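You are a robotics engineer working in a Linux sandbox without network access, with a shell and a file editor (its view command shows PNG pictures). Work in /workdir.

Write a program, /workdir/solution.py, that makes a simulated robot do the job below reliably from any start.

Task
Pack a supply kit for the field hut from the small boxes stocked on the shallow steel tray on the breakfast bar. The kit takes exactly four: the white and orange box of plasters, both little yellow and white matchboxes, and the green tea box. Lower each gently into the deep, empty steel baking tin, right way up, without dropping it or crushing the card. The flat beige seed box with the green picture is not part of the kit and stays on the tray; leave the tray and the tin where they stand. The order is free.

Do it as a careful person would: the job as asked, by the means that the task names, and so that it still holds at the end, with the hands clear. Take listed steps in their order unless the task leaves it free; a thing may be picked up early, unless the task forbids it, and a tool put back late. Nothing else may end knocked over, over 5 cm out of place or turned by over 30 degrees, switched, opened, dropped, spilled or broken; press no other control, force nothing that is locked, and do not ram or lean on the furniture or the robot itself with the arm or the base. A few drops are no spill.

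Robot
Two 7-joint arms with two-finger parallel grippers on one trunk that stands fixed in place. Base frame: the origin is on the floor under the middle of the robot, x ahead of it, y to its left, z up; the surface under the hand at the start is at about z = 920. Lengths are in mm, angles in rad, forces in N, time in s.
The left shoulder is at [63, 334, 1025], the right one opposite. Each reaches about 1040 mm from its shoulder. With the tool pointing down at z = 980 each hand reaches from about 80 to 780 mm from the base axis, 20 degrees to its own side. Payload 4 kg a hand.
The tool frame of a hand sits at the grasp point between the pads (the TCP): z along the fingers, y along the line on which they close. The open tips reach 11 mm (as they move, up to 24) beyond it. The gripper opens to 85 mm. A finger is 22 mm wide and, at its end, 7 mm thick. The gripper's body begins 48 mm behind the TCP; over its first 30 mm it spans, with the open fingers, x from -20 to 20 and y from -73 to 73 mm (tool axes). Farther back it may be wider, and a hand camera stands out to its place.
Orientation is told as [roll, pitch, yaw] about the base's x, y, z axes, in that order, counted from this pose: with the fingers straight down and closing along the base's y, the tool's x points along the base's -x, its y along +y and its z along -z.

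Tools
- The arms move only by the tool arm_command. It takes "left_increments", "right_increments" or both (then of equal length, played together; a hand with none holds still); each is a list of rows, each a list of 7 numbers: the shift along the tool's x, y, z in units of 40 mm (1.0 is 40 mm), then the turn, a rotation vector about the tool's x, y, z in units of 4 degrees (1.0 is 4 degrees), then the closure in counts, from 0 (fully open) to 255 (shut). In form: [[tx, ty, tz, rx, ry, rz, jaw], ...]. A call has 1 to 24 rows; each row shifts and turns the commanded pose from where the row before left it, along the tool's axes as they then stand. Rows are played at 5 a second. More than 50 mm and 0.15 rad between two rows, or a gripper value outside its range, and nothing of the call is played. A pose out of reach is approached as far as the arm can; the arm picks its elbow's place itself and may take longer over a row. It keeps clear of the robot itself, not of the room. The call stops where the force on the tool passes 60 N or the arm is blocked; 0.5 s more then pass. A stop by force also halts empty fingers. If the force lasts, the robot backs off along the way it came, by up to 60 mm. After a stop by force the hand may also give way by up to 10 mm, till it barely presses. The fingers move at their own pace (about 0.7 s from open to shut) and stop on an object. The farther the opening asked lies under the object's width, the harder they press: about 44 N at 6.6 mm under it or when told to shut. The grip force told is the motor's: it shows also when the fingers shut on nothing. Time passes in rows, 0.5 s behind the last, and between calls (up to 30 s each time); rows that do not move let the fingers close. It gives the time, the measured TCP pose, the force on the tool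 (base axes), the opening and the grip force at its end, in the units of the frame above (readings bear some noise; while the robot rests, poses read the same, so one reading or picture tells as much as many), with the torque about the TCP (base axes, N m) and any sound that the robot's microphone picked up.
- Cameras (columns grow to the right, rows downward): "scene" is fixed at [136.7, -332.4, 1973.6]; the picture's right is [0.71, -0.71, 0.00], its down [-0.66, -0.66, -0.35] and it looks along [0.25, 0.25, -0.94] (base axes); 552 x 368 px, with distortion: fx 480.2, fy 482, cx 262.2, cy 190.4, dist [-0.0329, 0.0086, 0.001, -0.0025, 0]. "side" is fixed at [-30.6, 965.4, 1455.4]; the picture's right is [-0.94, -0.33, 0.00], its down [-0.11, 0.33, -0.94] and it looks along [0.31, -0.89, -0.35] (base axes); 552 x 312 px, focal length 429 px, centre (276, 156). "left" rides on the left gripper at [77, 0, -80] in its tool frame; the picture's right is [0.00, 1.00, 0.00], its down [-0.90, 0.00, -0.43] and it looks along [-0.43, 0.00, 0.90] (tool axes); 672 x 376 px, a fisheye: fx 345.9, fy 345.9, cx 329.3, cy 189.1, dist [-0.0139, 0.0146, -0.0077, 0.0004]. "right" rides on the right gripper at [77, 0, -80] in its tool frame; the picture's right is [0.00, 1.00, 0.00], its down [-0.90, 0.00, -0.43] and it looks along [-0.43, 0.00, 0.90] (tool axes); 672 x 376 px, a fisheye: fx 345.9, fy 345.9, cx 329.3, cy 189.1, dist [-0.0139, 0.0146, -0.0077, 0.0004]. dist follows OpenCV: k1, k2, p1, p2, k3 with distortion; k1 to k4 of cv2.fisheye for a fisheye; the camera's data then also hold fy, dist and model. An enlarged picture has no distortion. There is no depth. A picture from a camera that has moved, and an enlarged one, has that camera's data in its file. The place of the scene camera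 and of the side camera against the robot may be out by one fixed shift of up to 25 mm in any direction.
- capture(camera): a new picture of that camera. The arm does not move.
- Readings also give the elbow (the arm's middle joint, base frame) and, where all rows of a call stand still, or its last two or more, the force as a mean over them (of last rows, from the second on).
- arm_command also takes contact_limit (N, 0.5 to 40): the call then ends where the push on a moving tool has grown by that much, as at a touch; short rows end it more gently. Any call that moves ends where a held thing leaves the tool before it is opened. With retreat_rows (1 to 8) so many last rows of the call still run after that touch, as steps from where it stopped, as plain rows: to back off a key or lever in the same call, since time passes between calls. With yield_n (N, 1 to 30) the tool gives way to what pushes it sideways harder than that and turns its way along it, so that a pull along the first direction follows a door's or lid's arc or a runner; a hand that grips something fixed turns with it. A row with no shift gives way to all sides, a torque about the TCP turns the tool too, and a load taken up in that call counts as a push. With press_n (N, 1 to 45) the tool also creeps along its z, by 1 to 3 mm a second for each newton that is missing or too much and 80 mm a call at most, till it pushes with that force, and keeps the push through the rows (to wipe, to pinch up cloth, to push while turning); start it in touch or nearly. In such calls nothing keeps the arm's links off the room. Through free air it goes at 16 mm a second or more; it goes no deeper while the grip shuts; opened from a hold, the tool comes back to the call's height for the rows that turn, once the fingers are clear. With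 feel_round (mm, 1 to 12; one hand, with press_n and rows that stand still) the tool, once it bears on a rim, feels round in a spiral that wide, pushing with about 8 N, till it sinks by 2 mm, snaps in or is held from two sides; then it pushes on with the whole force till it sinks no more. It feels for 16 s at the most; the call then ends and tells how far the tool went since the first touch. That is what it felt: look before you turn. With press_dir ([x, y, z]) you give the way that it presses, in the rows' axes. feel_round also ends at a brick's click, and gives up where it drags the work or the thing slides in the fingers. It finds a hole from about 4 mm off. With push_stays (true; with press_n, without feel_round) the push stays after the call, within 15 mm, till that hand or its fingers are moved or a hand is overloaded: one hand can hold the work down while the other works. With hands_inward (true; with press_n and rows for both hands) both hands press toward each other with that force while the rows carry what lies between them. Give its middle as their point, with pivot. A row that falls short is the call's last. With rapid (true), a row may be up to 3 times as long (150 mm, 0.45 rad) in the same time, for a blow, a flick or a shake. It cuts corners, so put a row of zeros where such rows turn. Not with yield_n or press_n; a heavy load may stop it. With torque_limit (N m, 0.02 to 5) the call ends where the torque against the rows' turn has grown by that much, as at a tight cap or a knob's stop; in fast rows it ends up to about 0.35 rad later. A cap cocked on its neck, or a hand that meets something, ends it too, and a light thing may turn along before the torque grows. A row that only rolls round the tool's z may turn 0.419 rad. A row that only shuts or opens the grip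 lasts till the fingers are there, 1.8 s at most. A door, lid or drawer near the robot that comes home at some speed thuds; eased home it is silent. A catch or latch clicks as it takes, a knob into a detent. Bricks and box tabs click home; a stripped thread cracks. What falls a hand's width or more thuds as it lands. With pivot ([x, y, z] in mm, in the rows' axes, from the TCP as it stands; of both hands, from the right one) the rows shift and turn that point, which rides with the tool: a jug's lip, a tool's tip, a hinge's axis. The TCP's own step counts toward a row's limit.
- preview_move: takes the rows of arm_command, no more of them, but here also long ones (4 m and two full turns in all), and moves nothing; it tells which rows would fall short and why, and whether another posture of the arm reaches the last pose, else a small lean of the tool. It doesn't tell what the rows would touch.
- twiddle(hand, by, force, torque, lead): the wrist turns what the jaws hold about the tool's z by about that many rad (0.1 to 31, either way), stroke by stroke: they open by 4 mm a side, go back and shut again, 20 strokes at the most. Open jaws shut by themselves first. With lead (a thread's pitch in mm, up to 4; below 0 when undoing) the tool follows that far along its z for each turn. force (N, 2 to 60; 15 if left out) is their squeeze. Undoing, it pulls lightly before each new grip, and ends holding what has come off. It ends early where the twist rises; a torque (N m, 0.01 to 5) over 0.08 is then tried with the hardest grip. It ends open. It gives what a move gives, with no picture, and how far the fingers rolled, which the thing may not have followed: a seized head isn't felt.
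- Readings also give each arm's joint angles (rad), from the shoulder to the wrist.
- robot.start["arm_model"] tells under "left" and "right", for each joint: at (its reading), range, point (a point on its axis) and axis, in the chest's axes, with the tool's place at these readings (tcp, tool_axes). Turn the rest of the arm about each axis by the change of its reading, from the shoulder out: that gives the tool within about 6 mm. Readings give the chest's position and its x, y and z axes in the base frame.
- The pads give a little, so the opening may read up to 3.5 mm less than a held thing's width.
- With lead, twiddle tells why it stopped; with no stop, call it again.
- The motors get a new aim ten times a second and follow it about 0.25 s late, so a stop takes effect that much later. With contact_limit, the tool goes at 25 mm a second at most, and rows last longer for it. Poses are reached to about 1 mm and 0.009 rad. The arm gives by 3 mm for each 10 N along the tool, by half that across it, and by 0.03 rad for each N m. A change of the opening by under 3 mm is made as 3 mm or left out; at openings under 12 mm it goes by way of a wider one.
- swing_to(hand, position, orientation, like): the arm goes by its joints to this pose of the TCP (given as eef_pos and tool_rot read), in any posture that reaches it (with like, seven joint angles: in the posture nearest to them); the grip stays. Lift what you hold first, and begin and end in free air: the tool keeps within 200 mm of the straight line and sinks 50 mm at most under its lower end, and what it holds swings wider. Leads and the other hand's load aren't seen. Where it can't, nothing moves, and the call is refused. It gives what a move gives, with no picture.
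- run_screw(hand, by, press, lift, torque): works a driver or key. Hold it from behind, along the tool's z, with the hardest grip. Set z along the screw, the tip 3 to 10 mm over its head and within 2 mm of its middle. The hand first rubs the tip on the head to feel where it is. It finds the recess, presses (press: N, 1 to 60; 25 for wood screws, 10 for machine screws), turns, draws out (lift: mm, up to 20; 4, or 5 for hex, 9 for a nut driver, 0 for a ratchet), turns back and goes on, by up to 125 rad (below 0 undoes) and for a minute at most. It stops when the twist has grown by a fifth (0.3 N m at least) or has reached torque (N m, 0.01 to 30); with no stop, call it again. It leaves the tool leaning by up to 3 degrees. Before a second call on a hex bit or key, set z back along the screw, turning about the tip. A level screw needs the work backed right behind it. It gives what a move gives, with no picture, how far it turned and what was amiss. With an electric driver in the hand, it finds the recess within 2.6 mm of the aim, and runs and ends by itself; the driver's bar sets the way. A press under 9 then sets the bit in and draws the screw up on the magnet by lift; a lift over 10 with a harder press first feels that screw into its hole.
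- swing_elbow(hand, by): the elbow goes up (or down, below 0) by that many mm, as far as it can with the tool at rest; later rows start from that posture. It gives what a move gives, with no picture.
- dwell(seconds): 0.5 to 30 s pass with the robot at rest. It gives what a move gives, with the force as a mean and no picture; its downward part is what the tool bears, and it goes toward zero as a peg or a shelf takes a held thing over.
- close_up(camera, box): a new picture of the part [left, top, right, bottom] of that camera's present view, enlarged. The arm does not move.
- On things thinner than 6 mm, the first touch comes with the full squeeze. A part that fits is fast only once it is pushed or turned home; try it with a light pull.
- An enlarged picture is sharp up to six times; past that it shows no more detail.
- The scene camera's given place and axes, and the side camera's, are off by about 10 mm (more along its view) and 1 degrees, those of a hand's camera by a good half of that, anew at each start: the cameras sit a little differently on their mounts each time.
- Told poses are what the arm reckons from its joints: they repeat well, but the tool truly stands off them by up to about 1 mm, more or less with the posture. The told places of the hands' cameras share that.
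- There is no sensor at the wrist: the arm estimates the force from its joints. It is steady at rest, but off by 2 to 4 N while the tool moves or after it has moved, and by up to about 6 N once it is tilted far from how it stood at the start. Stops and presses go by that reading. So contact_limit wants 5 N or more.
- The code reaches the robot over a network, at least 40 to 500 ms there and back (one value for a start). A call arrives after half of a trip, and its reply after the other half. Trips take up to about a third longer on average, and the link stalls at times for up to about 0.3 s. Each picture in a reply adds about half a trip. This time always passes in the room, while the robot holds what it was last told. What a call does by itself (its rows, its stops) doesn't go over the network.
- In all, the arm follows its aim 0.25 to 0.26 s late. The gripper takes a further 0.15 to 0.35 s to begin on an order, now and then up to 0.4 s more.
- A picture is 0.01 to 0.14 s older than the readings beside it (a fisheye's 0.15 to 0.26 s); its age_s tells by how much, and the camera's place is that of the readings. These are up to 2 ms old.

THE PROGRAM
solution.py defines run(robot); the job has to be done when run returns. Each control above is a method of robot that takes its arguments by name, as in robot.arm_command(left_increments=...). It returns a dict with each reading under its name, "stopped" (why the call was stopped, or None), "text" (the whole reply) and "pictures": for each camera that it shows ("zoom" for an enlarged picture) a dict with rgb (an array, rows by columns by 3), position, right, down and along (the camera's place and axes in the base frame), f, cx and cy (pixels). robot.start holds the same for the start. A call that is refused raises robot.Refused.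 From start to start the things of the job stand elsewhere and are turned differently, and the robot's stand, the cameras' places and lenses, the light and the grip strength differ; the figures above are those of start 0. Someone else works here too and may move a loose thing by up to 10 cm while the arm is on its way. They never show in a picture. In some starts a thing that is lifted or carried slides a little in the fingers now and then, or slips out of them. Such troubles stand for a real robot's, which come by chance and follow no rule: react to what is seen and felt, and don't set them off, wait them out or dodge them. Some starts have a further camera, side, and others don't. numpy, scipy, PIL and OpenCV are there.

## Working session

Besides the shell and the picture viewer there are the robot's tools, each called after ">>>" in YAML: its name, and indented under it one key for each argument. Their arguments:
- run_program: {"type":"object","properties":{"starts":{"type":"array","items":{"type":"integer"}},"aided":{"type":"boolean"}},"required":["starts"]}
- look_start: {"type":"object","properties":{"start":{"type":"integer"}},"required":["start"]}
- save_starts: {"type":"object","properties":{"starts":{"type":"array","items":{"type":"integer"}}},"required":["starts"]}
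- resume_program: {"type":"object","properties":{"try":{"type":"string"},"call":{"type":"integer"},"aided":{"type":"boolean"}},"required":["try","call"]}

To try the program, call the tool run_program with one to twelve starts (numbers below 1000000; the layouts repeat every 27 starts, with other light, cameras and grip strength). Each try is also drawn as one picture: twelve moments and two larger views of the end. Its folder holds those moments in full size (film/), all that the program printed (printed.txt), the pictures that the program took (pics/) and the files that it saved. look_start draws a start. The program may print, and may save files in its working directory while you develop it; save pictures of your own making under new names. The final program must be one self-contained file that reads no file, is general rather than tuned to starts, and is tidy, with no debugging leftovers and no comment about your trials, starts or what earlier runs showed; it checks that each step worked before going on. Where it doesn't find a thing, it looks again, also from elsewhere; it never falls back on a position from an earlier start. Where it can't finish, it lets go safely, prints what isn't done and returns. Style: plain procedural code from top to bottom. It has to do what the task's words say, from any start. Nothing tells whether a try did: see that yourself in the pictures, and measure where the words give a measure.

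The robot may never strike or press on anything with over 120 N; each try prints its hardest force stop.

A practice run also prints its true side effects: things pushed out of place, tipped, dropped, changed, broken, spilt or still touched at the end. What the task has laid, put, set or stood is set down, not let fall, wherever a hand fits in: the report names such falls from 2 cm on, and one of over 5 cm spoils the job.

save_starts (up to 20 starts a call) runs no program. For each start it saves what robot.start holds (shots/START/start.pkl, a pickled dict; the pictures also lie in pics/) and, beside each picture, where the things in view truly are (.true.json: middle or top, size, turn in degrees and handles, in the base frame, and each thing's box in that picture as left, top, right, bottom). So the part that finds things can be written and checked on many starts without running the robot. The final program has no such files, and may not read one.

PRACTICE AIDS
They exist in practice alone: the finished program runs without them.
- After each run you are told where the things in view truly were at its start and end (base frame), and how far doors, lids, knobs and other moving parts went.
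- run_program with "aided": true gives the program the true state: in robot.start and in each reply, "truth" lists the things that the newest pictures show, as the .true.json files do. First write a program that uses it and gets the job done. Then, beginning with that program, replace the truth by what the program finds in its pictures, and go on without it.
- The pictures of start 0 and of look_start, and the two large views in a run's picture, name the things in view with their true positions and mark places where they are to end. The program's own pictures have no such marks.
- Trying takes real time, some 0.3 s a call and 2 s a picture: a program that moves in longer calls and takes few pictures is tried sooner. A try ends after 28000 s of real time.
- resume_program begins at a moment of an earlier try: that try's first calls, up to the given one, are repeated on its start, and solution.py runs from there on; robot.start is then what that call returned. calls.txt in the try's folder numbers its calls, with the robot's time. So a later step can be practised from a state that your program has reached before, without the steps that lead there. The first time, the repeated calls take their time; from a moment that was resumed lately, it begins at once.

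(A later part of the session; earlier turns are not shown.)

```bash
cd /workdir && ls && wc -l src/*.py && cat src/a_head.py src/b_geom.py
```

```text
Q0.pkl
Q1.pkl
R0.pkl
R1.pkl
build.sh
cols.pkl
dev1.py
dev2.py
dev3.py
dev4.py
dev5.py
dev6.py
mont.py
mounts.pkl
o1.txt
o2.txt
pics
plib.py
runs
shots
solution.py
src
start0
summ.py
t1.py
t1s.py
t1v.py
t2.py
t3.py
t3s.py
t4.py
t4s.py
t5.py
t6.py
tplan.py
truthlib.py
v
   52 src/a_head.py
  211 src/b_geom.py
  313 src/c_see.py
  140 src/d_plan.py
  118 src/e_move.py
  278 src/f_main.py
   66 src/x_aided.py
   74 src/z_dev.py
 1252 total
"""Pack the plasters, the tea and both matchboxes from the tray into the baking tin.

Lengths are in mm, angles in rad, forces in N, places in the base frame.
A tool pose is [x, y, z, yaw, lean]: yaw is the heading of the hand camera's side of
the tool, and lean tips the fingers toward that side, so the jaws always close level.
A thing is a dict: kind, x, y, yaw, foot (the height it rests on) and rest (the quarter
turns that take it from right way up to the way it lies).
"""
import cv2
import numpy as np
from scipy.optimize import least_squares
from scipy.spatial.transform import Rotation

BAR_Z = 920.0
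PAN_FLOOR_Z = BAR_Z + 4.0
PAN_CORNER = 25.0
PAN_WALL = 12.0
SIZES = {"plasters": (72, 26, 105), "tea": (120, 60, 70), "matches": (53, 36, 16),
         "seed": (50, 75, 12), "tray": (340, 240, 20), "tin": (320, 220, 50)}
PANS = ("tray", "tin")
RESTS = np.round(Rotation.from_rotvec(np.pi / 2 * np.array(
    [[0, 0, 0], [1, 0, 0], [-1, 0, 0], [0, 1, 0], [0, -1, 0], [2, 0, 0]])).as_matrix())
KIT = ("matches", "matches", "tea", "plasters")

HUE_WINDOWS = ((0, 12, 29, 33), (29, 33, 40, 44), (40, 44, 60, 72), (60, 72, 110, 130))
ORANGE, WOOD, YELLOW, GREEN = np.eye(4)
KEY_COLOURS = {"tea": GREEN, "plasters": ORANGE, "matches": YELLOW, "seed": GREEN}
EVIDENCE = {"tea": (0.6, 0.75, 0.45), "plasters": (0.6, 0.3, 0.47), "matches": (0.6, 0.7, 0.48),
            "seed": (0.6, 0.6, 0.5), "tray": (0.35, 0.35, 0.42), "tin": (0.35, 0.35, 0.42)}
EDGE_WIDTH = 4.0
MOUNT_PLAY = np.array([7.0, 7.0, 9.0, 0.012, 0.012, 0.012])
CALIBRATION_LOOKS = ((0, 380, 0.0), (60, 300, 2.0), (-60, 200, 0.8), (60, 200, -0.8), (-60, 300, -2.0))

SIDE = {"left": 1.0, "right": -1.0}
UPPER_ARM, FOREARM, WRIST_TO_TCP = 421.0, 314.0, 310.0
FULL_OPENING = 85.2
WIDEST_GRIP = 74.0
SQUEEZE = 4.0
RELEASE = 12.0
HOVER = 45.0
TRAVEL_GAP = 22.0
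SET_DOWN_GAP = 28.0
LEANS = np.radians([-15, 0, 15, 25, 35, 45, 55, 65, 75])
RELAY_COST = 4.5
MOST_TRIES = 10
CAMERA_AT = np.array([77.0, 0.0, -80.0])
CAMERA_SIGHT = np.array([-0.3, 0.0, 0.954])
PARK_JOINTS = [-0.96, 0.1, 0.0, 1.3, 0.0, 1.75, 0.96]
CLUTTER_Z = BAR_Z + 130.0
UP = np.array([0.0, 0.0, 1.0, 0.0, 0.0])


# ---------------------------------------------------------------- geometry

def wrap(angle):
    return (angle + np.pi) % (2 * np.pi) - np.pi


def turn_z(yaw):
    """Rotation matrices about the vertical, for one angle or an array of them."""
    c, s, zero = np.cos(yaw), np.sin(yaw), np.zeros(np.shape(yaw))
    rows = [[c, -s, zero], [s, c, zero], [zero, zero, zero + 1]]
    return np.moveaxis(np.array(rows), (0, 1), (-2, -1))


def tool_axes(pose):
    """The tool's x, y and z as the columns of a matrix, for one pose or many."""
    cy, sy = np.cos(pose[..., 3]), np.sin(pose[..., 3])
    cl, sl = np.cos(pose[..., 4]), np.sin(pose[..., 4])
    rows = [[cl * cy, sy, sl * cy], [cl * sy, -cy, sl * sy], [sl, 0 * cy, -cl]]
    return np.moveaxis(np.array(rows), (0, 1), (-2, -1))


def from_tool(pose, points):
    """Base-frame places of points that ride with the tool."""
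    return points @ np.swapaxes(tool_axes(pose), -1, -2) + pose[..., None, :3]


def make_thing(kind, x, y, yaw, foot, rest=RESTS[0]):
    return {"kind": kind, "x": x, "y": y, "yaw": yaw, "foot": foot, "rest": rest,
            "lost": False, "may_have_tipped": False, "seen": False}


def extent(thing):
    """Length, width and height of a thing as it lies."""
    return np.abs(thing["rest"]) @ SIZES[thing["kind"]]


def middle(thing):
    return np.array([thing["x"], thing["y"], thing["foot"] + extent(thing)[2] / 2])


def turns_to_go(thing):
    """How many quarter turns in the jaws it takes to stand a box right way up."""
    up = thing["rest"][:, 2]
    if abs(up[2]) > 0.5:
        return 0 if up[2] > 0 else 2
    return 1 if extent(thing)[int(abs(up[0]) > 0.5)] < WIDEST_GRIP else 2


def carried(box, start, end):
    """A box as it lies after a tool that holds it has gone from start to end."""
    turn = tool_axes(end) @ tool_axes(start).T
    rest = np.round(turn_z(-end[3]) @ turn @ turn_z(box["yaw"]) @ box["rest"])
    x, y, z = end[:3] + turn @ (middle(box) - start[:3])
    return make_thing(box["kind"], x, y, end[3], z - np.abs(rest[2]) @ SIZES[box["kind"]] / 2, rest)


def spot_of(thing):
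    return np.array([thing["x"], thing["y"], thing["yaw"]])


def displacement(a, b):
    """How far a thing's ends have gone from one place to another; half a turn is no change."""
    return apart(a, b) + abs(wrap(2 * (a["yaw"] - b["yaw"]))) * extent(a)[:2].max() / 4


def apart(a, b):
    return np.hypot(a["x"] - b["x"], a["y"] - b["y"])


def outline_distance(thing, points):
    """Level distance of points from a thing's outline, negative inside it."""
    radius = PAN_CORNER if thing["kind"] in PANS else 0.0
    half = extent(thing) / 2 - radius
    dx, dy = points[..., 0] - thing["x"], points[..., 1] - thing["y"]
    c, s = np.cos(thing["yaw"]), np.sin(thing["yaw"])
    u, v = np.abs(c * dx + s * dy) - half[0], np.abs(c * dy - s * dx) - half[1]
    return np.hypot(np.maximum(u, 0), np.maximum(v, 0)) + np.minimum(np.maximum(u, v), 0) - radius


def clearance(points, things):
    """Least gap between each set of points and the boxes and pan walls among things."""
    least = np.full(points.shape[:-2], 1000.0)
    for thing in things:
        level = outline_distance(thing, points)
        if thing["kind"] in PANS:
            level = np.abs(level + PAN_WALL / 2) - PAN_WALL / 2
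        above = points[..., 2] - thing["foot"] - extent(thing)[2]
        gap = np.where((level > 0) & (above > 0), np.hypot(level, above), np.maximum(level, above))
        least = np.minimum(least, gap.min(axis=-1))
    return least


def inside(pan, thing):
    return outline_distance(pan, middle(thing)) < 0


def lattice(xs, ys, zs):
    return np.stack(np.meshgrid(xs, ys, zs, indexing="ij"), axis=-1).reshape(-1, 3)


def spread(low, high, step):
    return np.linspace(low, high, int(np.ceil((high - low) / step)) + 1)


def box_points(thing):
    """Base-frame points along the edges of a box and over its underside."""
    half = extent(thing) / 2
    points = lattice(spread(-half[0], half[0], 20), spread(-half[1], half[1], 20),
                     spread(-half[2], half[2], 35))
    points = points[((np.abs(points) > half - 0.1).sum(axis=1) >= 2) | (points[:, 2] < 0.1 - half[2])]
    return points @ turn_z(thing["yaw"]).T + middle(thing)


def tip_reach(opening):
    """How far the fingertips stand beyond the TCP; their linkage swings them out as they close."""
    return np.sqrt(57.15 ** 2 - (opening / 2 - 5) ** 2) - 32.5


def gripper_points(opening):
    """Tool-frame points over the fingers, the gripper's body, its cameras and the wrist."""
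    tip, pad = tip_reach(opening), opening / 2
    parts = []
    for half, thick, z in ((11, 8, tip), (11, 12, tip - 15), (11, 17, tip - 30), (14, 31, tip - 43)):
        ys = spread(pad, pad + thick, 16)
        parts.append(lattice([-half, half], np.r_[-ys, ys], [z]))
    for half_x, half_y, z in ((20, min(73, pad + 45), -48), (20, 73, -63), (30, 73, -80),
                              (38, 45, -95), (40, 40, -120), (46, 40, -145), (48, 40, -175),
                              (48, 40, -210), (48, 40, -250), (55, 60, -310)):
        parts.append(lattice([-half_x, half_x], spread(-half_y, half_y, 22), [z]))
    parts.append(lattice([0], spread(-pad - 30, pad + 30, 22), [-48]))
    parts.append(lattice([55, 78, 100], [-22, 0, 22], [-70, -105]))
    parts.append(lattice([75, 100], [-48, -16, 16, 48], [-145]))
    return np.concatenate(parts)


def hand_points():
    """Tool-frame points over an empty hand, whatever its opening."""
    return np.r_[gripper_points(FULL_OPENING), gripper_points(35)]


def shoulder(hand):
    return np.array([60.0, 330.0 * SIDE[hand], 1025.0])


def heading(hand, pose):
    """Direction from the shoulder to the tool, seen from above."""
    return np.arctan2(pose[..., 1] - shoulder(hand)[1], pose[..., 0] - shoulder(hand)[0])


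def in_reach(hand, pose, leeway=0):
    """Whether the arm takes these poses with its elbow up and its joints off their stops."""
    axes = tool_axes(pose)
    arm = pose[..., :3] - WRIST_TO_TCP * axes[..., 2] - shoulder(hand)
    length = np.linalg.norm(arm, axis=-1)
    cosine = (FOREARM ** 2 + length ** 2 - UPPER_ARM ** 2) / (2 * FOREARM * length)
    slope = np.arcsin(arm[..., 2] / length) - np.arccos(np.clip(cosine, -1, 1))
    out = np.arctan2(arm[..., 1], arm[..., 0])
    forearm = np.stack([np.cos(slope) * np.cos(out), np.cos(slope) * np.sin(out), np.sin(slope)], -1)
    along = np.einsum("...i,...ij->...j", forearm, axes)
    bend = np.degrees(np.arccos(np.clip(along[..., 2], -1, 1)))
    roll = np.degrees(np.arctan2(along[..., 1], along[..., 0]))
    return ((length > 310 - 2 * leeway) & (length < 722 + leeway / 2) & (arm[..., 0] > 130 - 3 * leeway)
            & (np.hypot(arm[..., 0], arm[..., 1]) > 200 - 4 * leeway)
            & (bend > 20 - leeway) & (bend < 110 + leeway / 2) & (np.abs(roll) < 148 + leeway))


def drawn_in(hand, poses):
    """The poses, each drawn level toward the shoulder as far as it takes to be in reach."""
    inward = shoulder(hand) - poses[:, :3] + WRIST_TO_TCP * tool_axes(poses)[..., 2]
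    inward = np.c_[inward[:, :2] / np.hypot(inward[:, :1], inward[:, 1:2]), np.zeros((len(poses), 3))]
    options = poses + np.arange(0, 200, 2)[:, None, None] * inward
    return options[in_reach(hand, options, 10).argmax(axis=0), np.arange(len(poses))]


def between(hand, start, end, shares):
    """Poses along the way from start to end; the wrist never turns through its dead zone."""
    start, end = start.copy(), end.copy()
    for pose in (start, end):
        pose[3] = heading(hand, pose) + wrap(pose[3] - heading(hand, pose))
    return start + np.outer(shares, end - start)


def at_height(pose, z):
    return pose + (z - pose[2]) * UP


def route(hand, start, end, points, things):
    """Waypoints up, across and down that keep the tool's points clear of things, or None."""
    for z in min(start[2], end[2]) + np.arange(0, 260, 10):
        waypoints = [start, at_height(start, max(z, start[2])), at_height(end, max(z, end[2])), end]
        legs = np.array([drawn_in(hand, between(hand, a, b, np.linspace(0, 1, 24)))
                         for a, b in zip(waypoints, waypoints[1:])])
        placed = from_tool(legs, points)
        gaps = np.minimum(clearance(placed, things), placed[..., 2].min(axis=-1) - PAN_FLOOR_Z)
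        if gaps[1].min() > TRAVEL_GAP and gaps[0].min() > min(gaps[0, 0] - 1, 4) \
                and gaps[2].min() > min(gaps[2, -1] - 1, 4):
            return list(legs[:, -1]) if in_reach(hand, legs[:, 1:], 14).all() else None
    return None


def look_pose(hand, spot, distance, twist):
    """A pose over the clutter from which the hand camera sees spot from about that far, from above if it can."""
    turn, lean, extra = lattice(np.radians(np.arange(-120, 121, 15)), np.radians(np.arange(0, 66, 5)), [0, 30, 60, 100]).T
    poses = np.c_[np.zeros((len(turn), 3)), heading(hand, spot) + turn, lean]
    cameras = CAMERA_AT + np.outer(distance + extra, CAMERA_SIGHT)
    poses[:, :3] = spot - np.einsum("nij,nj->ni", tool_axes(poses), cameras)
    usable = in_reach(hand, poses) & (from_tool(poses, hand_points())[..., 2].min(axis=1) > CLUTTER_Z)
    cost = np.abs(lean - 0.3) + 0.4 * np.abs(turn - twist) + extra / 200
    return poses[usable][cost[usable].argmin()] if usable.any() else None
```

```bash
cd /workdir && cat src/c_see.py
```

```text
# ---------------------------------------------------------------- seeing

def white_balanced(rgb):
    """A picture scaled so that its nearly grey parts, mostly steel, are grey."""
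    pixels = rgb[::6, ::6].reshape(-1, 3)
    pixels = pixels[(pixels.max(axis=1) > 0.2) & (pixels.max(axis=1) < 0.96)]
    gains = np.ones(3, np.float32)
    for limit in (0.25, 0.12):
        grey = (pixels * gains)[np.ptp(pixels * gains, axis=1) < limit * pixels.max(axis=1)]
        if len(grey) > 100:
            gains = gains / np.median(grey / grey.mean(axis=1, keepdims=True), axis=0)
    return rgb * gains


def colour_layers(rgb):
    """How orange, wood-coloured, yellow and green each pixel is, from 0 to 1."""
    hue, saturation, _ = cv2.split(cv2.cvtColor(rgb, cv2.COLOR_RGB2HSV))
    hue = hue - np.interp(rgb[..., 0], [0.92, 0.98], [0, 6])  # Overexposed reds drift toward yellow.
    shares = np.dstack([np.interp(hue, window, [0, 1, 1, 0]) for window in HUE_WINDOWS])
    return (shares * np.interp(saturation, [0.06, 0.42], [0, 1])[..., None]).astype(np.float32)


def edge_layers(rgb):
    """The cosine and sine of twice each edge's direction, weighed by how it stands out nearby."""
    across, down = (cv2.Sobel(np.sqrt(rgb), -1, dx, 1 - dx) / 8 for dx in (1, 0))
    strength = cv2.dilate(np.sqrt((across ** 2 + down ** 2).sum(axis=-1)), np.ones((5, 5)))
    layers = np.dstack([(down ** 2 - across ** 2).sum(axis=-1), -2 * (across * down).sum(axis=-1)])
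    return layers / (strength[..., None] + 0.008) ** 2


def make_view(picture, tool):
    """A picture made ready for fitting; tool is the axes of the hand that bears the camera."""
    rgb = white_balanced(cv2.GaussianBlur(picture["rgb"].astype(np.float32) / 255, (0, 0), 1.0))
    return dict(picture, tool=tool, colours=colour_layers(rgb), edges=edge_layers(rgb),
                clear=np.pad(np.ones(np.subtract(rgb.shape[:2], 6), np.float32), 3))


def mounted(view, mount):
    """A view with its camera's told place and axes put right by mount, a shift and a turn in the tool frame."""
    turn = Rotation.from_rotvec(view["tool"] @ mount[3:]).as_matrix()
    return dict(view, at=view["position"] + view["tool"] @ mount[:3],
                axes=turn @ np.transpose([view["right"], view["down"], view["along"]]))


def project(view, points):
    """Pixel places of base-frame points."""
    x, y, z = np.moveaxis(((points - view["at"]) @ view["axes"]).astype(np.float32), -1, 0)
    k = np.r_[view.get("dist", []), np.zeros(5)].tolist()
    if view.get("model") == "fisheye":
        radius = np.hypot(x, y) + 1e-6
        angle = np.minimum(np.arctan2(radius, z), 1.4)
        scale = angle * np.polyval([k[3], k[2], k[1], k[0], 1], angle ** 2) / radius
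        x, y = x * scale, y * scale
    else:
        x, y = np.clip([x, y] / np.maximum(z, 1), -1.3, 1.3)
        square = x * x + y * y
        scale = np.polyval([k[4], k[1], k[0], 1], square) + 2 * k[2] * y + 2 * k[3] * x
        x, y = x * scale + k[3] * square, y * scale + k[2] * square
    return np.stack([x * view["f"] + view["cx"], y * view.get("fy", view["f"]) + view["cy"]], -1).astype(np.float32)


def sample(layers, pixels):
    return cv2.remap(layers, pixels, None, cv2.INTER_LINEAR)


def covered(view, bodies):
    """A view with the outlines of these sets of points marked as hidden."""
    clear = view["clear"].copy()
    for points in bodies:
        outline = cv2.convexHull(project(view, points).round().astype(np.int32))
        cv2.fillConvexPoly(clear, outline, 0)
        cv2.polylines(clear, [outline], True, 0, 5)
    return dict(view, clear=clear)


def box_print(kind, points, normals):
    """How much of its key colour a box shows at these points of its own frame."""
    x, y, z = points.T
    top, front = normals[:, 2] > 0, normals[:, 1] < 0
    if kind == "tea":
        label, brand = front & (np.hypot(x / 53, z / 22) < 1), front & (np.abs(x) < 19) & (z > 22)
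        return 1.0 - label - 0.3 * brand
    if kind == "matches":
        return 1.0 - (top & (y > 0.1 * x - 4.5))
    if kind == "seed":
        return 0.85 * (top & (np.hypot((x + 4) / 19, (y + 9) / 17) < 1))
    band = (z > 48.5) | (z < -3) & ~((np.abs(x * normals[:, 1] + 8) < 18) & (z > -34))
    name = (np.abs(z - 19) < 6) & (np.abs(x) < 29)
    return (normals[:, 1] != 0) * (band + 0.3 * name) + 0.3 * (top & (np.abs(x) < 19) & (np.abs(y - 1) < 8))


def box_pattern(kind, rest, count):
    """About count patches of a box's faces, and marks along its edges, as it lies round its middle."""
    half = np.array(SIZES[kind]) / 2 - (kind == "plasters")
    area = 8 * (half @ np.roll(half, 1)) / count
    patches, normals, marks, runs, flanks = [], [], [], [], []
    for axis in range(3):
        order = np.arange(round(4 * half.prod() / half[axis] / area)) + 0.5
        scatter = np.c_[order / len(order), order * 0.618034 % 1] * 2 - 1
        for side in (-1, 1):
            patches.append(np.insert(scatter, axis, side, axis=1) * half)
            normals.append(np.tile(side * np.eye(3)[axis], (len(order), 1)))
        stops = np.linspace(-1, 1, 2 * max(2, round(2 * half[axis] / np.sqrt(area))) + 1)[1::2]
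        edge = lattice(*[stops if k == axis else [-1, 1] for k in range(3)])
        marks.append(edge * half)
        runs.append(np.tile(np.eye(3)[axis] * 2 * half[axis] / len(stops), (len(edge), 1)))
        flanks.append(edge[:, None] * np.delete(np.eye(3), axis, axis=0))
    patches, normals, marks, runs, flanks = map(np.concatenate, (patches, normals, marks, runs, flanks))
    shares = box_print(kind, patches, normals)
    return {"patches": patches @ rest.T, "normals": normals @ rest.T, "area": area,
            "colours": np.outer(shares, KEY_COLOURS[kind]), "bias": -shares,
            "telling": (1 - (WOOD + YELLOW) * (kind == "seed")) / 2,
            "marks": marks @ rest.T, "runs": runs @ rest.T, "flanks": flanks @ rest.T}


def pan_pattern(kind, count):
    """The rim of a pan, with bare steel just inside it and the wooden bar just outside."""
    half = np.array(SIZES[kind]) / 2
    turns = np.radians(np.add.outer(np.arange(0, 360, 90), np.arange(0, 91, 15)).ravel())
    corners = np.repeat([[1, 1], [-1, 1], [-1, -1], [1, -1]], 7, axis=0) * (half[:2] - PAN_CORNER)
    outline = corners + PAN_CORNER * np.c_[np.cos(turns), np.sin(turns)]
    outline = np.r_[outline, outline[:1]]
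    lengths = np.r_[0, np.cumsum(np.linalg.norm(np.diff(outline, axis=0), axis=1))]
    stops = np.linspace(0, lengths[-1], count // 4 + 1)
    rim = np.transpose([np.interp(stops, lengths, values) for values in (*outline.T, 0 * lengths + half[2])])
    marks, runs = (rim[1:] + rim[:-1]) / 2, np.diff(rim, axis=0)
    outward = np.cross(runs, [0, 0, 1]) / np.linalg.norm(runs, axis=1, keepdims=True)
    offsets = np.array([-30, -6, 6, 18])
    patches = (marks + offsets[:, None, None] * outward).reshape(-1, 3)
    wood = np.outer(np.repeat(offsets > 0, len(marks)), WOOD)
    return {"patches": patches, "normals": np.tile(UP[:3], (len(patches), 1)), "area": 5 * stops[1],
            "colours": wood, "bias": 0.0, "telling": WOOD,
            "marks": marks, "runs": runs, "flanks": np.tile(UP[:3], (len(marks), 1, 1))}


def pattern(thing, count):
    return pan_pattern(thing["kind"], count) if thing["kind"] in PANS else box_pattern(thing["kind"], thing["rest"], count)


def compare(view, model, height, spots):
    """How a pattern with its middle at that height agrees with a view at each of spots, rows of x, y and yaw.

    Gives a score, the share of the pattern in sight, the share of its colours that
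    is found and the share of its edges that is found.
    """
    turns = np.swapaxes(turn_z(spots[:, 2]), 1, 2)
    places = np.c_[spots[:, :2], np.full(len(spots), height)][:, None]
    eyes = (view["at"] - places) @ np.swapaxes(turns, 1, 2)
    sights = eyes - model["patches"]
    areas = model["area"] * np.clip((sights * model["normals"]).sum(-1) / np.linalg.norm(sights, axis=-1), 0, None)
    pixels = project(view, model["patches"] @ turns + places)
    seen, colours = areas * model.get("open_patches", 1) * sample(view["clear"], pixels), sample(view["colours"], pixels)
    matched = np.minimum(colours, 1.5 * model["colours"]).sum(-1)
    score = (seen * (2 * matched - colours @ model["telling"] + model["bias"])).sum(-1)
    found = (seen * matched).sum(-1) / (seen @ model["colours"].sum(-1) + 1)

    sights = eyes - model["marks"]
    sights /= np.linalg.norm(sights, axis=-1, keepdims=True)
    facing = np.clip((sights[:, :, None] * model["flanks"]).sum(-1).max(-1) / 0.35, 0, 1)
    pixels = project(view, model["marks"] @ turns + places)
    run = project(view, (model["marks"] + model["runs"] / 4) @ turns + places) - pixels
    angle, edges = 2 * np.arctan2(run[..., 1], run[..., 0]), sample(view["edges"], pixels)
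    support = np.sqrt(np.clip(edges[..., 0] * np.cos(angle) + edges[..., 1] * np.sin(angle), 0, None))
    lengths = facing * np.linalg.norm(np.cross(sights, model["runs"]), axis=-1)
    lengths *= model.get("open_marks", 1) * sample(view["clear"], pixels)
    score += EDGE_WIDTH * (lengths * (support - 0.2)).sum(-1)
    return score, seen.sum(-1) / (areas.sum(-1) + 1), found, (lengths * support).sum(-1) / (lengths.sum(-1) + 1)


def unhidden_pattern(view, thing, others):
    """A thing's pattern with a note of the parts that no other thing hides from the camera."""
    model = pattern(thing, 500)
    for name in ("patches", "marks"):
        points = model[name] @ turn_z(thing["yaw"]).T + middle(thing)
        rays = (view["at"] - points) / np.linalg.norm(view["at"] - points, axis=1, keepdims=True)
        model["open_" + name] = clearance(points[:, None] + np.arange(6, 180, 6)[:, None] * rays[:, None], others) > 0
    return model


def neighbours(thing, spots, step):
    """Each of spots, followed by its shifts and turns that move a thing's ends by step."""
    moves = lattice([0, -1, 1], [0, -1, 1], np.array([0, -1, 1]) * 2 / extent(thing)[:2].max())
    return (np.reshape(spots, (-1, 1, 3)) + step * moves).reshape(-1, 3)


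def refined(view, thing, others, step):
    """A thing shifted and turned, in ever smaller steps, to where it agrees best with a view."""
    model, spot = unhidden_pattern(view, thing, others), spot_of(thing)
    for _ in range(40):
        spots = neighbours(thing, spot, step)
        results = np.array(compare(view, model, middle(thing)[2], spots))
        best = results[0].argmax()
        spot, step = spots[best], step if best else step / 2
        if step < 0.2:
            break
    return dict(thing, **dict(zip(("x", "y", "yaw", "score", "in_sight", "colour", "outline"), (*spot, *results[:, best]))))


def convincing(fit):
    least_sight, least_colour, least_outline = EVIDENCE[fit["kind"]]
    return fit["in_sight"] > least_sight and fit["colour"] > least_colour and fit["outline"] > least_outline


def merit(fit):
    return convincing(fit), fit["score"] - 0.04 * turns_to_go(fit) * abs(fit["score"])


def best_fit(view, thing, others, spots, step):
    """The best fit of a thing that starts from one of spots, which lie step apart."""
    model = pattern(thing, 150)
    for count in (min(len(spots) // 12, 120), min(len(spots) // 24, 30), 3):
        scores, in_sight, colour, _ = np.hstack([compare(view, model, middle(thing)[2], part)
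                                                 for part in np.array_split(spots, len(spots) // 500 + 1)])
        scores -= 1e5 * (in_sight < 0.35) + 1e4 * (colour < 0.25)
        best = []
        for _ in range(count):
            best.append(spots[scores.argmax()])
            scores[(np.hypot(*(spots - best[-1])[:, :2].T) < 0.8 * step + 2)
                   & (np.abs(wrap(spots[:, 2] - best[-1][2])) < 0.2)] = -np.inf
        step /= 2
        spots = neighbours(thing, best, step)
    fits = [refined(view, dict(thing, x=x, y=y, yaw=yaw), others, 2) for x, y, yaw in best]
    return max(fits, key=merit)


def around(thing, reach, step, turns):
    offsets = np.arange(-reach, reach + 1, step)
    return spot_of(thing) + lattice(offsets, offsets, np.radians(turns))


def tracked(view, thing, others):
    """The best fit of a thing close to its last place."""
    step = max(SIZES[thing["kind"]]) // 20 + 1
    return best_fit(view, thing, others, around(thing, 4 * step, step, [-6, 0, 6]), step)


def search_box(view, box, others):
    """The best fit of a box anywhere round its last place, in any of the ways it may lie."""
    key = KEY_COLOURS[box["kind"]]
    view = covered(view, [box_points(other) for other in others if KEY_COLOURS.get(other["kind"]) is key])
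    layer = (view["clear"] * (view["colours"] @ key)).astype(np.float32)
    step = max(SIZES[box["kind"]]) // 12 + 1
    places = around(box, 190, step, [0]) * [1, 1, 0]
    fits = []
    for rest in RESTS if box["may_have_tipped"] else [box["rest"]]:
        trial = dict(box, rest=rest, foot=PAN_FLOOR_Z)
        heights = PAN_FLOOR_Z + extent(trial)[2] * np.array([0.2, 0.6, 1])
        probes = project(view, places[:, None] + lattice([-2 * step, 0, 2 * step], [-2 * step, 0, 2 * step], heights))
        likely = places[np.argsort(-sample(layer, probes).sum(axis=1))[:200]]
        spots = (likely[:, None] + lattice([0], [0], np.radians(np.arange(0, 360, 15)))).reshape(-1, 3)
        fit = best_fit(view, trial, others, spots, step)
        if not any(inside(other, fit) for other in others if other["kind"] in PANS):
            fit = tracked(view, dict(fit, foot=BAR_Z), others)
        fits.append(fit)
    return max(fits, key=merit)


def search_pans(view):
    """The pans that a view shows; the tray is the one with printed boxes in it."""
    spots = lattice(np.arange(280, 900, 24), np.arange(-620, 621, 24), np.radians(np.arange(0, 180, 10)))
    pans = {}
    for _ in PANS:
        pan = best_fit(view, make_thing("tin", 0, 0, 0, BAR_Z), [], spots, 24)
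        floor = lattice(np.arange(-140, 141, 7), np.arange(-90, 91, 7), [0]) @ turn_z(pan["yaw"]).T + middle(pan)
        if (sample(view["colours"], project(view, floor[None])) @ (YELLOW + GREEN) > 0.6).mean() > 0.03:
            pan = refined(view, dict(pan, kind="tray"), [], 12)
        if convincing(pan):
            pans.setdefault(pan["kind"], pan)
        spots = spots[outline_distance(pan, spots) > 90]
    return pans


def refit(view, thing, others, wanted):
    """Where a view shows a thing, or None; the search widens for a wanted thing and for one that seems to have gone."""
    if thing["lost"]:
        fit = search_box(view, thing, others) if wanted else None
        return fit if fit and convincing(fit) else None
    fit = refined(view, thing, others, 2)
    if wanted or fit["in_sight"] > 0.8 and not (convincing(fit) and displacement(fit, thing) < 6):
        if thing["kind"] in PANS:
            rivals = [best_fit(view, thing, others, around(thing, 120, 20, np.arange(-30, 31, 10)), 20)]
        else:
            rivals = [tracked(view, thing, others), search_box(view, thing, others)]
        rival = max(rivals, key=merit)
        if merit(rival) > merit(dict(fit, score=fit["score"] + 0.05 * abs(fit["score"]))):
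            fit = rival
    return fit if convincing(fit) else None


def seen_anew(view, box, mount):
    """A box moved to where the same sighting of its top puts it under another camera mount."""
    top = np.array([box["x"], box["y"], box["foot"] + extent(box)[2]])
    anew = mounted(view, mount)
    ray = anew["axes"] @ view["axes"].T @ (top - view["at"])
    x, y, _ = anew["at"] + ray * (top[2] - anew["at"][2]) / ray[2]
    return dict(box, x=x, y=y)


def mount_from(sightings):
    """The camera mount under which sightings of the same boxes from several poses agree best, or None."""
    pairs = [(i, j) for i, (_, a) in enumerate(sightings) for j, (_, b) in enumerate(sightings[:i])
             if a["kind"] == b["kind"] and apart(a, b) < 55]
    if len(pairs) < 6:
        return None

    def disagreement(mount):
        places = np.array([spot_of(seen_anew(view, box, mount))[:2] for view, box in sightings])
        return np.r_[np.diff(places[np.array(pairs)], axis=1).ravel(), mount / MOUNT_PLAY]

    rough = least_squares(disagreement, np.zeros(6), x_scale=MOUNT_PLAY, loss="soft_l1", f_scale=2).x
    return least_squares(disagreement, rough, x_scale=MOUNT_PLAY, loss="cauchy", f_scale=2).x
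```

```bash
cd /workdir && cat src/d_plan.py src/e_move.py
```

```text
# ---------------------------------------------------------------- planning

def shortfall(gap, wanted):
    """Cost of a gap that is tighter than wanted."""
    return 2.0 * np.clip(1 - gap / wanted, 0, None) ** 2


def posture_cost(hand, poses):
    return 0.3 * (wrap(poses[..., 3] - heading(hand, poses)) / 2) ** 4


def exposure(points, pans):
    """Cost of low gripper parts beyond the pans and the strip between them, where clutter may stand."""
    tray, tin = pans["tray"], pans["tin"]
    start, run = middle(tray)[:2], middle(tin)[:2] - middle(tray)[:2]
    share = np.clip((points[..., :2] - start) @ run / (run @ run), 0, 1)
    strip = np.linalg.norm(points[..., :2] - start - share[..., None] * run, axis=-1) - 120
    beyond = np.minimum(np.minimum(outline_distance(tray, points), outline_distance(tin, points)), strip)
    return np.clip(np.minimum(beyond, CLUTTER_Z - points[..., 2]), 0, None).max(axis=-1) / 15


def grasp_poses(box, quarter, lean, shift, skew):
    """Tool poses with the pads on the upper part of a box, shift of its length off the middle."""
    size = extent(box)
    length, width, depth = size[quarter % 2], size[1 - quarter % 2], min(17.0, size[2] / 2)
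    yaw = box["yaw"] + quarter * np.pi / 2
    places = middle(box) + [0, 0, size[2] / 2 - depth] + np.multiply.outer(shift * length, turn_z(yaw)[:, 0])
    poses = np.c_[places, yaw + skew, lean]
    poses[:, :3] -= (tip_reach(width) - depth) * tool_axes(poses)[..., 2]
    tips = from_tool(poses, lattice([-11, 11], [0], [tip_reach(width - SQUEEZE)]))
    poses[:, 2] += np.clip(box["foot"] + 2.5 - tips[..., 2].min(axis=-1), 0, None)
    return poses


def grasps(box, others, pans):
    """All ways of taking a box that are in reach and touch nothing else, cheapest first."""
    lean, shift, skew = lattice(LEANS, [0, -0.15, 0.15, -0.3, 0.3], [0, -0.17, 0.17]).T
    found = []
    for quarter in range(4):
        width = extent(box)[1 - quarter % 2]
        if width > WIDEST_GRIP:
            continue
        poses = grasp_poses(box, quarter, lean, shift, skew)
        for opening in {min(width + slack, FULL_OPENING) for slack in (24, 12)}:
            wide, narrow = from_tool(poses, gripper_points(opening)), from_tool(poses, gripper_points(width + 10))
            points = np.concatenate([wide, narrow], axis=1)
            gap = clearance(points, others + list(pans.values()))
            free = (gap > 2) & (clearance(wide, [box]) > 4) & (points[..., 2].min(axis=-1) > box["foot"] + 2)
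            cost = ((lean / 0.8) ** 2 + 0.5 * (lean < 0) + (shift / 0.25) ** 2 + 3 * (skew != 0) + width / 80
                    + shortfall(gap, 12) + shortfall(opening - width, 24) + exposure(points, pans))
            for hand in SIDE:
                for k in np.flatnonzero(free & in_reach(hand, poses) & in_reach(hand, poses + 40 * UP, 14)):
                    found.append({"box": dict(box, yaw=box["yaw"] + skew[k]), "hand": hand, "pose": poses[k],
                                  "width": width, "opening": opening, "cost": cost[k] + posture_cost(hand, poses[k])})
    return sorted(found, key=lambda grasp: grasp["cost"])


def followed(plan, box, others, pans):
    """A plan with its grasp set to where the box now stands, or None if that grasp no longer fits."""
    def change(grasp):
        move = grasp["pose"] - plan["pose"]
        return (np.linalg.norm(move[:3]) + 50 * (abs(wrap(move[3])) + abs(move[4]))
                + abs(grasp["opening"] - plan["opening"]))

    alike = [grasp for grasp in grasps(box, others, pans) if grasp["hand"] == plan["hand"] and change(grasp) < 12]
    return dict(plan, **min(alike, key=lambda grasp: change(grasp) + 20 * grasp["cost"])) if alike else None


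def held_points(grasp):
    """Tool-frame points of a box in the jaws."""
    return (box_points(grasp["box"]) - grasp["pose"][:3]) @ tool_axes(grasp["pose"])


def carry_route(grasp, start, end, things):
    return route(grasp["hand"], start, end + SET_DOWN_GAP * UP,
                 np.r_[gripper_points(grasp["width"]), held_points(grasp)], things)


def best_place(grasp, start, lean, target, others, pans):
    """The best tool pose that stands a held box in the pan named target, and its cost; or None."""
    hand, pan, held = grasp["hand"], pans[target], held_points(grasp)
    half = extent(pan) / 2 - 30
    spots = lattice(spread(-half[0], half[0], 12), spread(-half[1], half[1], 12), np.radians(np.arange(0, 360, 15)))
    spots[:, :2] = spots[:, :2] @ turn_z(pan["yaw"])[:2, :2].T + middle(pan)[:2]
    poses = np.c_[spots[:, :2], np.zeros(len(spots)), spots[:, 2] + pan["yaw"], np.full(len(spots), lean)]
    poses[:, :3] -= tool_axes(poses) @ held.mean(axis=0)
    poses[:, 2] += PAN_FLOOR_Z - from_tool(poses[0], held)[:, 2].min()
    gripper = gripper_points(min(grasp["width"] + RELEASE, FULL_OPENING))
    if from_tool(poses[0], gripper)[:, 2].min() < PAN_FLOOR_Z + 1.5:
        return None
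    # The tin is filled from its far side, which keeps the way in free; on the tray, nearer is better.
    homeward = np.linalg.norm(spots[:, :2] - middle(pans["tin"])[:2] * [0, 1], axis=1)
    outward = (spots[:, :2] - middle(pan)[:2]) @ [0.8, -0.6]
    cost = (0.5 - outward / 300 if target == "tin" else (homeward - homeward.min()) / 100)
    cost += 0.3 * np.abs(np.sin(2 * spots[:, 2])) + posture_cost(hand, poses)
    keep = in_reach(hand, poses) & in_reach(hand, poses + 50 * UP, 10)
    things = others + list(pans.values())
    for points in (held, gripper):
        poses, cost = poses[keep], cost[keep]
        placed = from_tool(poses, points)
        gap = clearance(placed, things)
        cost, keep = cost + shortfall(gap, 22) + exposure(placed, pans), gap > 7
    poses, cost = poses[keep], cost[keep]
    for k in np.argsort(cost)[:4]:
        if carry_route(grasp, start, poses[k], things):
            return poses[k], cost[k]
    return None


def plan_move(box, others, pans, target):
    """The cheapest grasp and place that bring a box into a pan, a quarter turn nearer upright if it isn't."""
    best, tries = None, 0
    for grasp in grasps(box, others, pans):
        if tries == 40 or best and grasp["cost"] > best["cost"] - 0.5:
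            break
        for lean in grasp["pose"][4] + np.array([0, np.pi / 2, -np.pi / 2]):
            to_go = turns_to_go(carried(grasp["box"], grasp["pose"], np.r_[grasp["pose"][:4], lean]))
            if to_go != max(turns_to_go(box) - 1, 0) or not LEANS[0] - 0.01 < lean < LEANS[-1] + 0.01:
                continue
            tries += 1
            found = best_place(grasp, grasp["pose"], lean, target, others, pans)
            if found and (best is None or grasp["cost"] + found[1] < best["cost"]):
                best = dict(grasp, target=target, place=found[0], cost=grasp["cost"] + found[1])
            break
    return best


def plan_box(box, others, pans):
    """The next move for a box: into the tin, or first to a handier place on the tray."""
    direct = plan_move(box, others, pans, "tin") if turns_to_go(box) < 2 else None
    if direct and direct["cost"] < RELAY_COST:
        return direct
    relay = plan_move(box, others, pans, "tray")
    if relay and turns_to_go(box) == 0:
        onward = plan_move(carried(relay["box"], relay["pose"], relay["place"]), others, pans, "tin")
        if onward is None or direct and onward["cost"] > direct["cost"] - 2:
            return direct
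    return relay or direct


# ---------------------------------------------------------------- moving

def placed(job):
    """The things whose places are known."""
    return [thing for thing in [*job["pans"].values(), *job["boxes"]] if not thing["lost"]]


def reading(job, hand, name):
    return job["reply"][f"{hand}_{name}"]


def measured_axes(job, hand):
    return Rotation.from_euler("xyz", reading(job, hand, "tool_rot")).as_matrix() @ np.diag([-1.0, 1.0, -1.0])


def measured_pose(job, hand):
    axes = measured_axes(job, hand)
    return np.array([*reading(job, hand, "eef_pos"), np.arctan2(axes[0, 1], -axes[1, 1]),
                     np.arctan2(axes[2, 0], -axes[2, 2])])


def jaw_counts(job, hand):
    return float(np.clip(3 * (FULL_OPENING - job["opening"][hand]), 0, 255))


def rows_through(job, hand, poses):
    """arm_command rows from where the tool stands through these poses."""
    place, axes = np.array(reading(job, hand, "eef_pos")), measured_axes(job, hand)
    rows = []
    for pose in poses:
        shift, turn = pose[:3] - place, Rotation.from_matrix(axes.T @ tool_axes(pose)).as_rotvec()
        parts = int(max(np.linalg.norm(shift) / 49, np.linalg.norm(turn) / 0.148)) + 1
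        for _ in range(parts):
            rows.append([*(shift @ axes / 40 / parts).tolist(), *(np.degrees(turn) / 4 / parts).tolist(),
                         jaw_counts(job, hand)])
            axes = axes @ Rotation.from_rotvec(turn / parts).as_matrix()
        place = pose[:3]
    return rows


def play(job, hand, rows, **options):
    """Play rows; tells why they were stopped, or None."""
    for first in range(0, len(rows), 24):
        job["reply"] = job["robot"].arm_command(**{f"{hand}_increments": rows[first:first + 24]}, **options)
        if job["reply"]["stopped"]:
            return job["reply"]["stopped"]
    return None


def travel(job, hand, waypoints, step=45.0):
    """Go through waypoints, easing in and out of each leg; tells whether the tool got there."""
    for waypoint in waypoints:
        start = measured_pose(job, hand)
        change = np.diff(between(hand, start, waypoint, [0, 1]), axis=0)[0]
        length = max(np.linalg.norm(change[:3]), 320 * np.linalg.norm(change[3:]))
        if length < 2:
            continue
        speeds = np.minimum(1.0, 1.8 * np.sin(np.linspace(0, np.pi, int(1.25 * length / step) + 5)[1:-1]))
        poses = drawn_in(hand, between(hand, start, waypoint, np.r_[np.cumsum(speeds) / speeds.sum(), 1]))
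        if play(job, hand, rows_through(job, hand, poses)):
            return False
        if np.linalg.norm(measured_pose(job, hand)[:3] - poses[-1, :3]) > 12:
            return False
    return True


def feel_down(job, hand, target, step):
    """Lower the tool to target in steps; tells whether a touch ended the way."""
    start = measured_pose(job, hand)
    count = max(1, int(np.ceil(np.linalg.norm(target[:3] - start[:3]) / step)))
    poses = between(hand, start, target, np.arange(1, count + 1) / count)
    return play(job, hand, rows_through(job, hand, poses), contact_limit=5.0) is not None


def set_jaws(job, hand, opening):
    job["opening"][hand] = min(opening, FULL_OPENING)
    play(job, hand, [[0.0] * 6 + [jaw_counts(job, hand)]])


def park_pose(hand):
    return np.array([260.0, 620.0 * SIDE[hand], 1200.0, 0.0, 0.0])


def unwind(job, hand):
    """Swing an empty hand to its parking place, with the elbow up and the wrist in mid range."""
    here = measured_pose(job, hand)
    travel(job, hand, [at_height(here, max(here[2], CLUTTER_Z + 90))])
    try:
        job["reply"] = job["robot"].swing_to(hand=hand, position=park_pose(hand)[:3].tolist(),
                                             orientation=[0.0, 0.0, np.pi], like=PARK_JOINTS)
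    except job["robot"].Refused:
        travel(job, hand, [park_pose(hand)])


def reach(job, hand, pose):
    """Take an empty hand to a pose, clear of all known things; tells whether it got there."""
    waypoints = route(hand, measured_pose(job, hand), pose, hand_points(), placed(job))
    return waypoints is not None and travel(job, hand, waypoints)


def park(job):
    """Take the working hand out of the way."""
    hand, job["working"] = job["working"], None
    if hand and not reach(job, hand, park_pose(hand)):
        unwind(job, hand)


def go(job, hand, pose):
    """Make a hand the working one and take it to a pose, if need be by way of its parking place."""
    if job["working"] != hand:
        park(job)
    job["working"] = hand
    if reach(job, hand, pose):
        return True
    unwind(job, hand)
    return reach(job, hand, pose)
```

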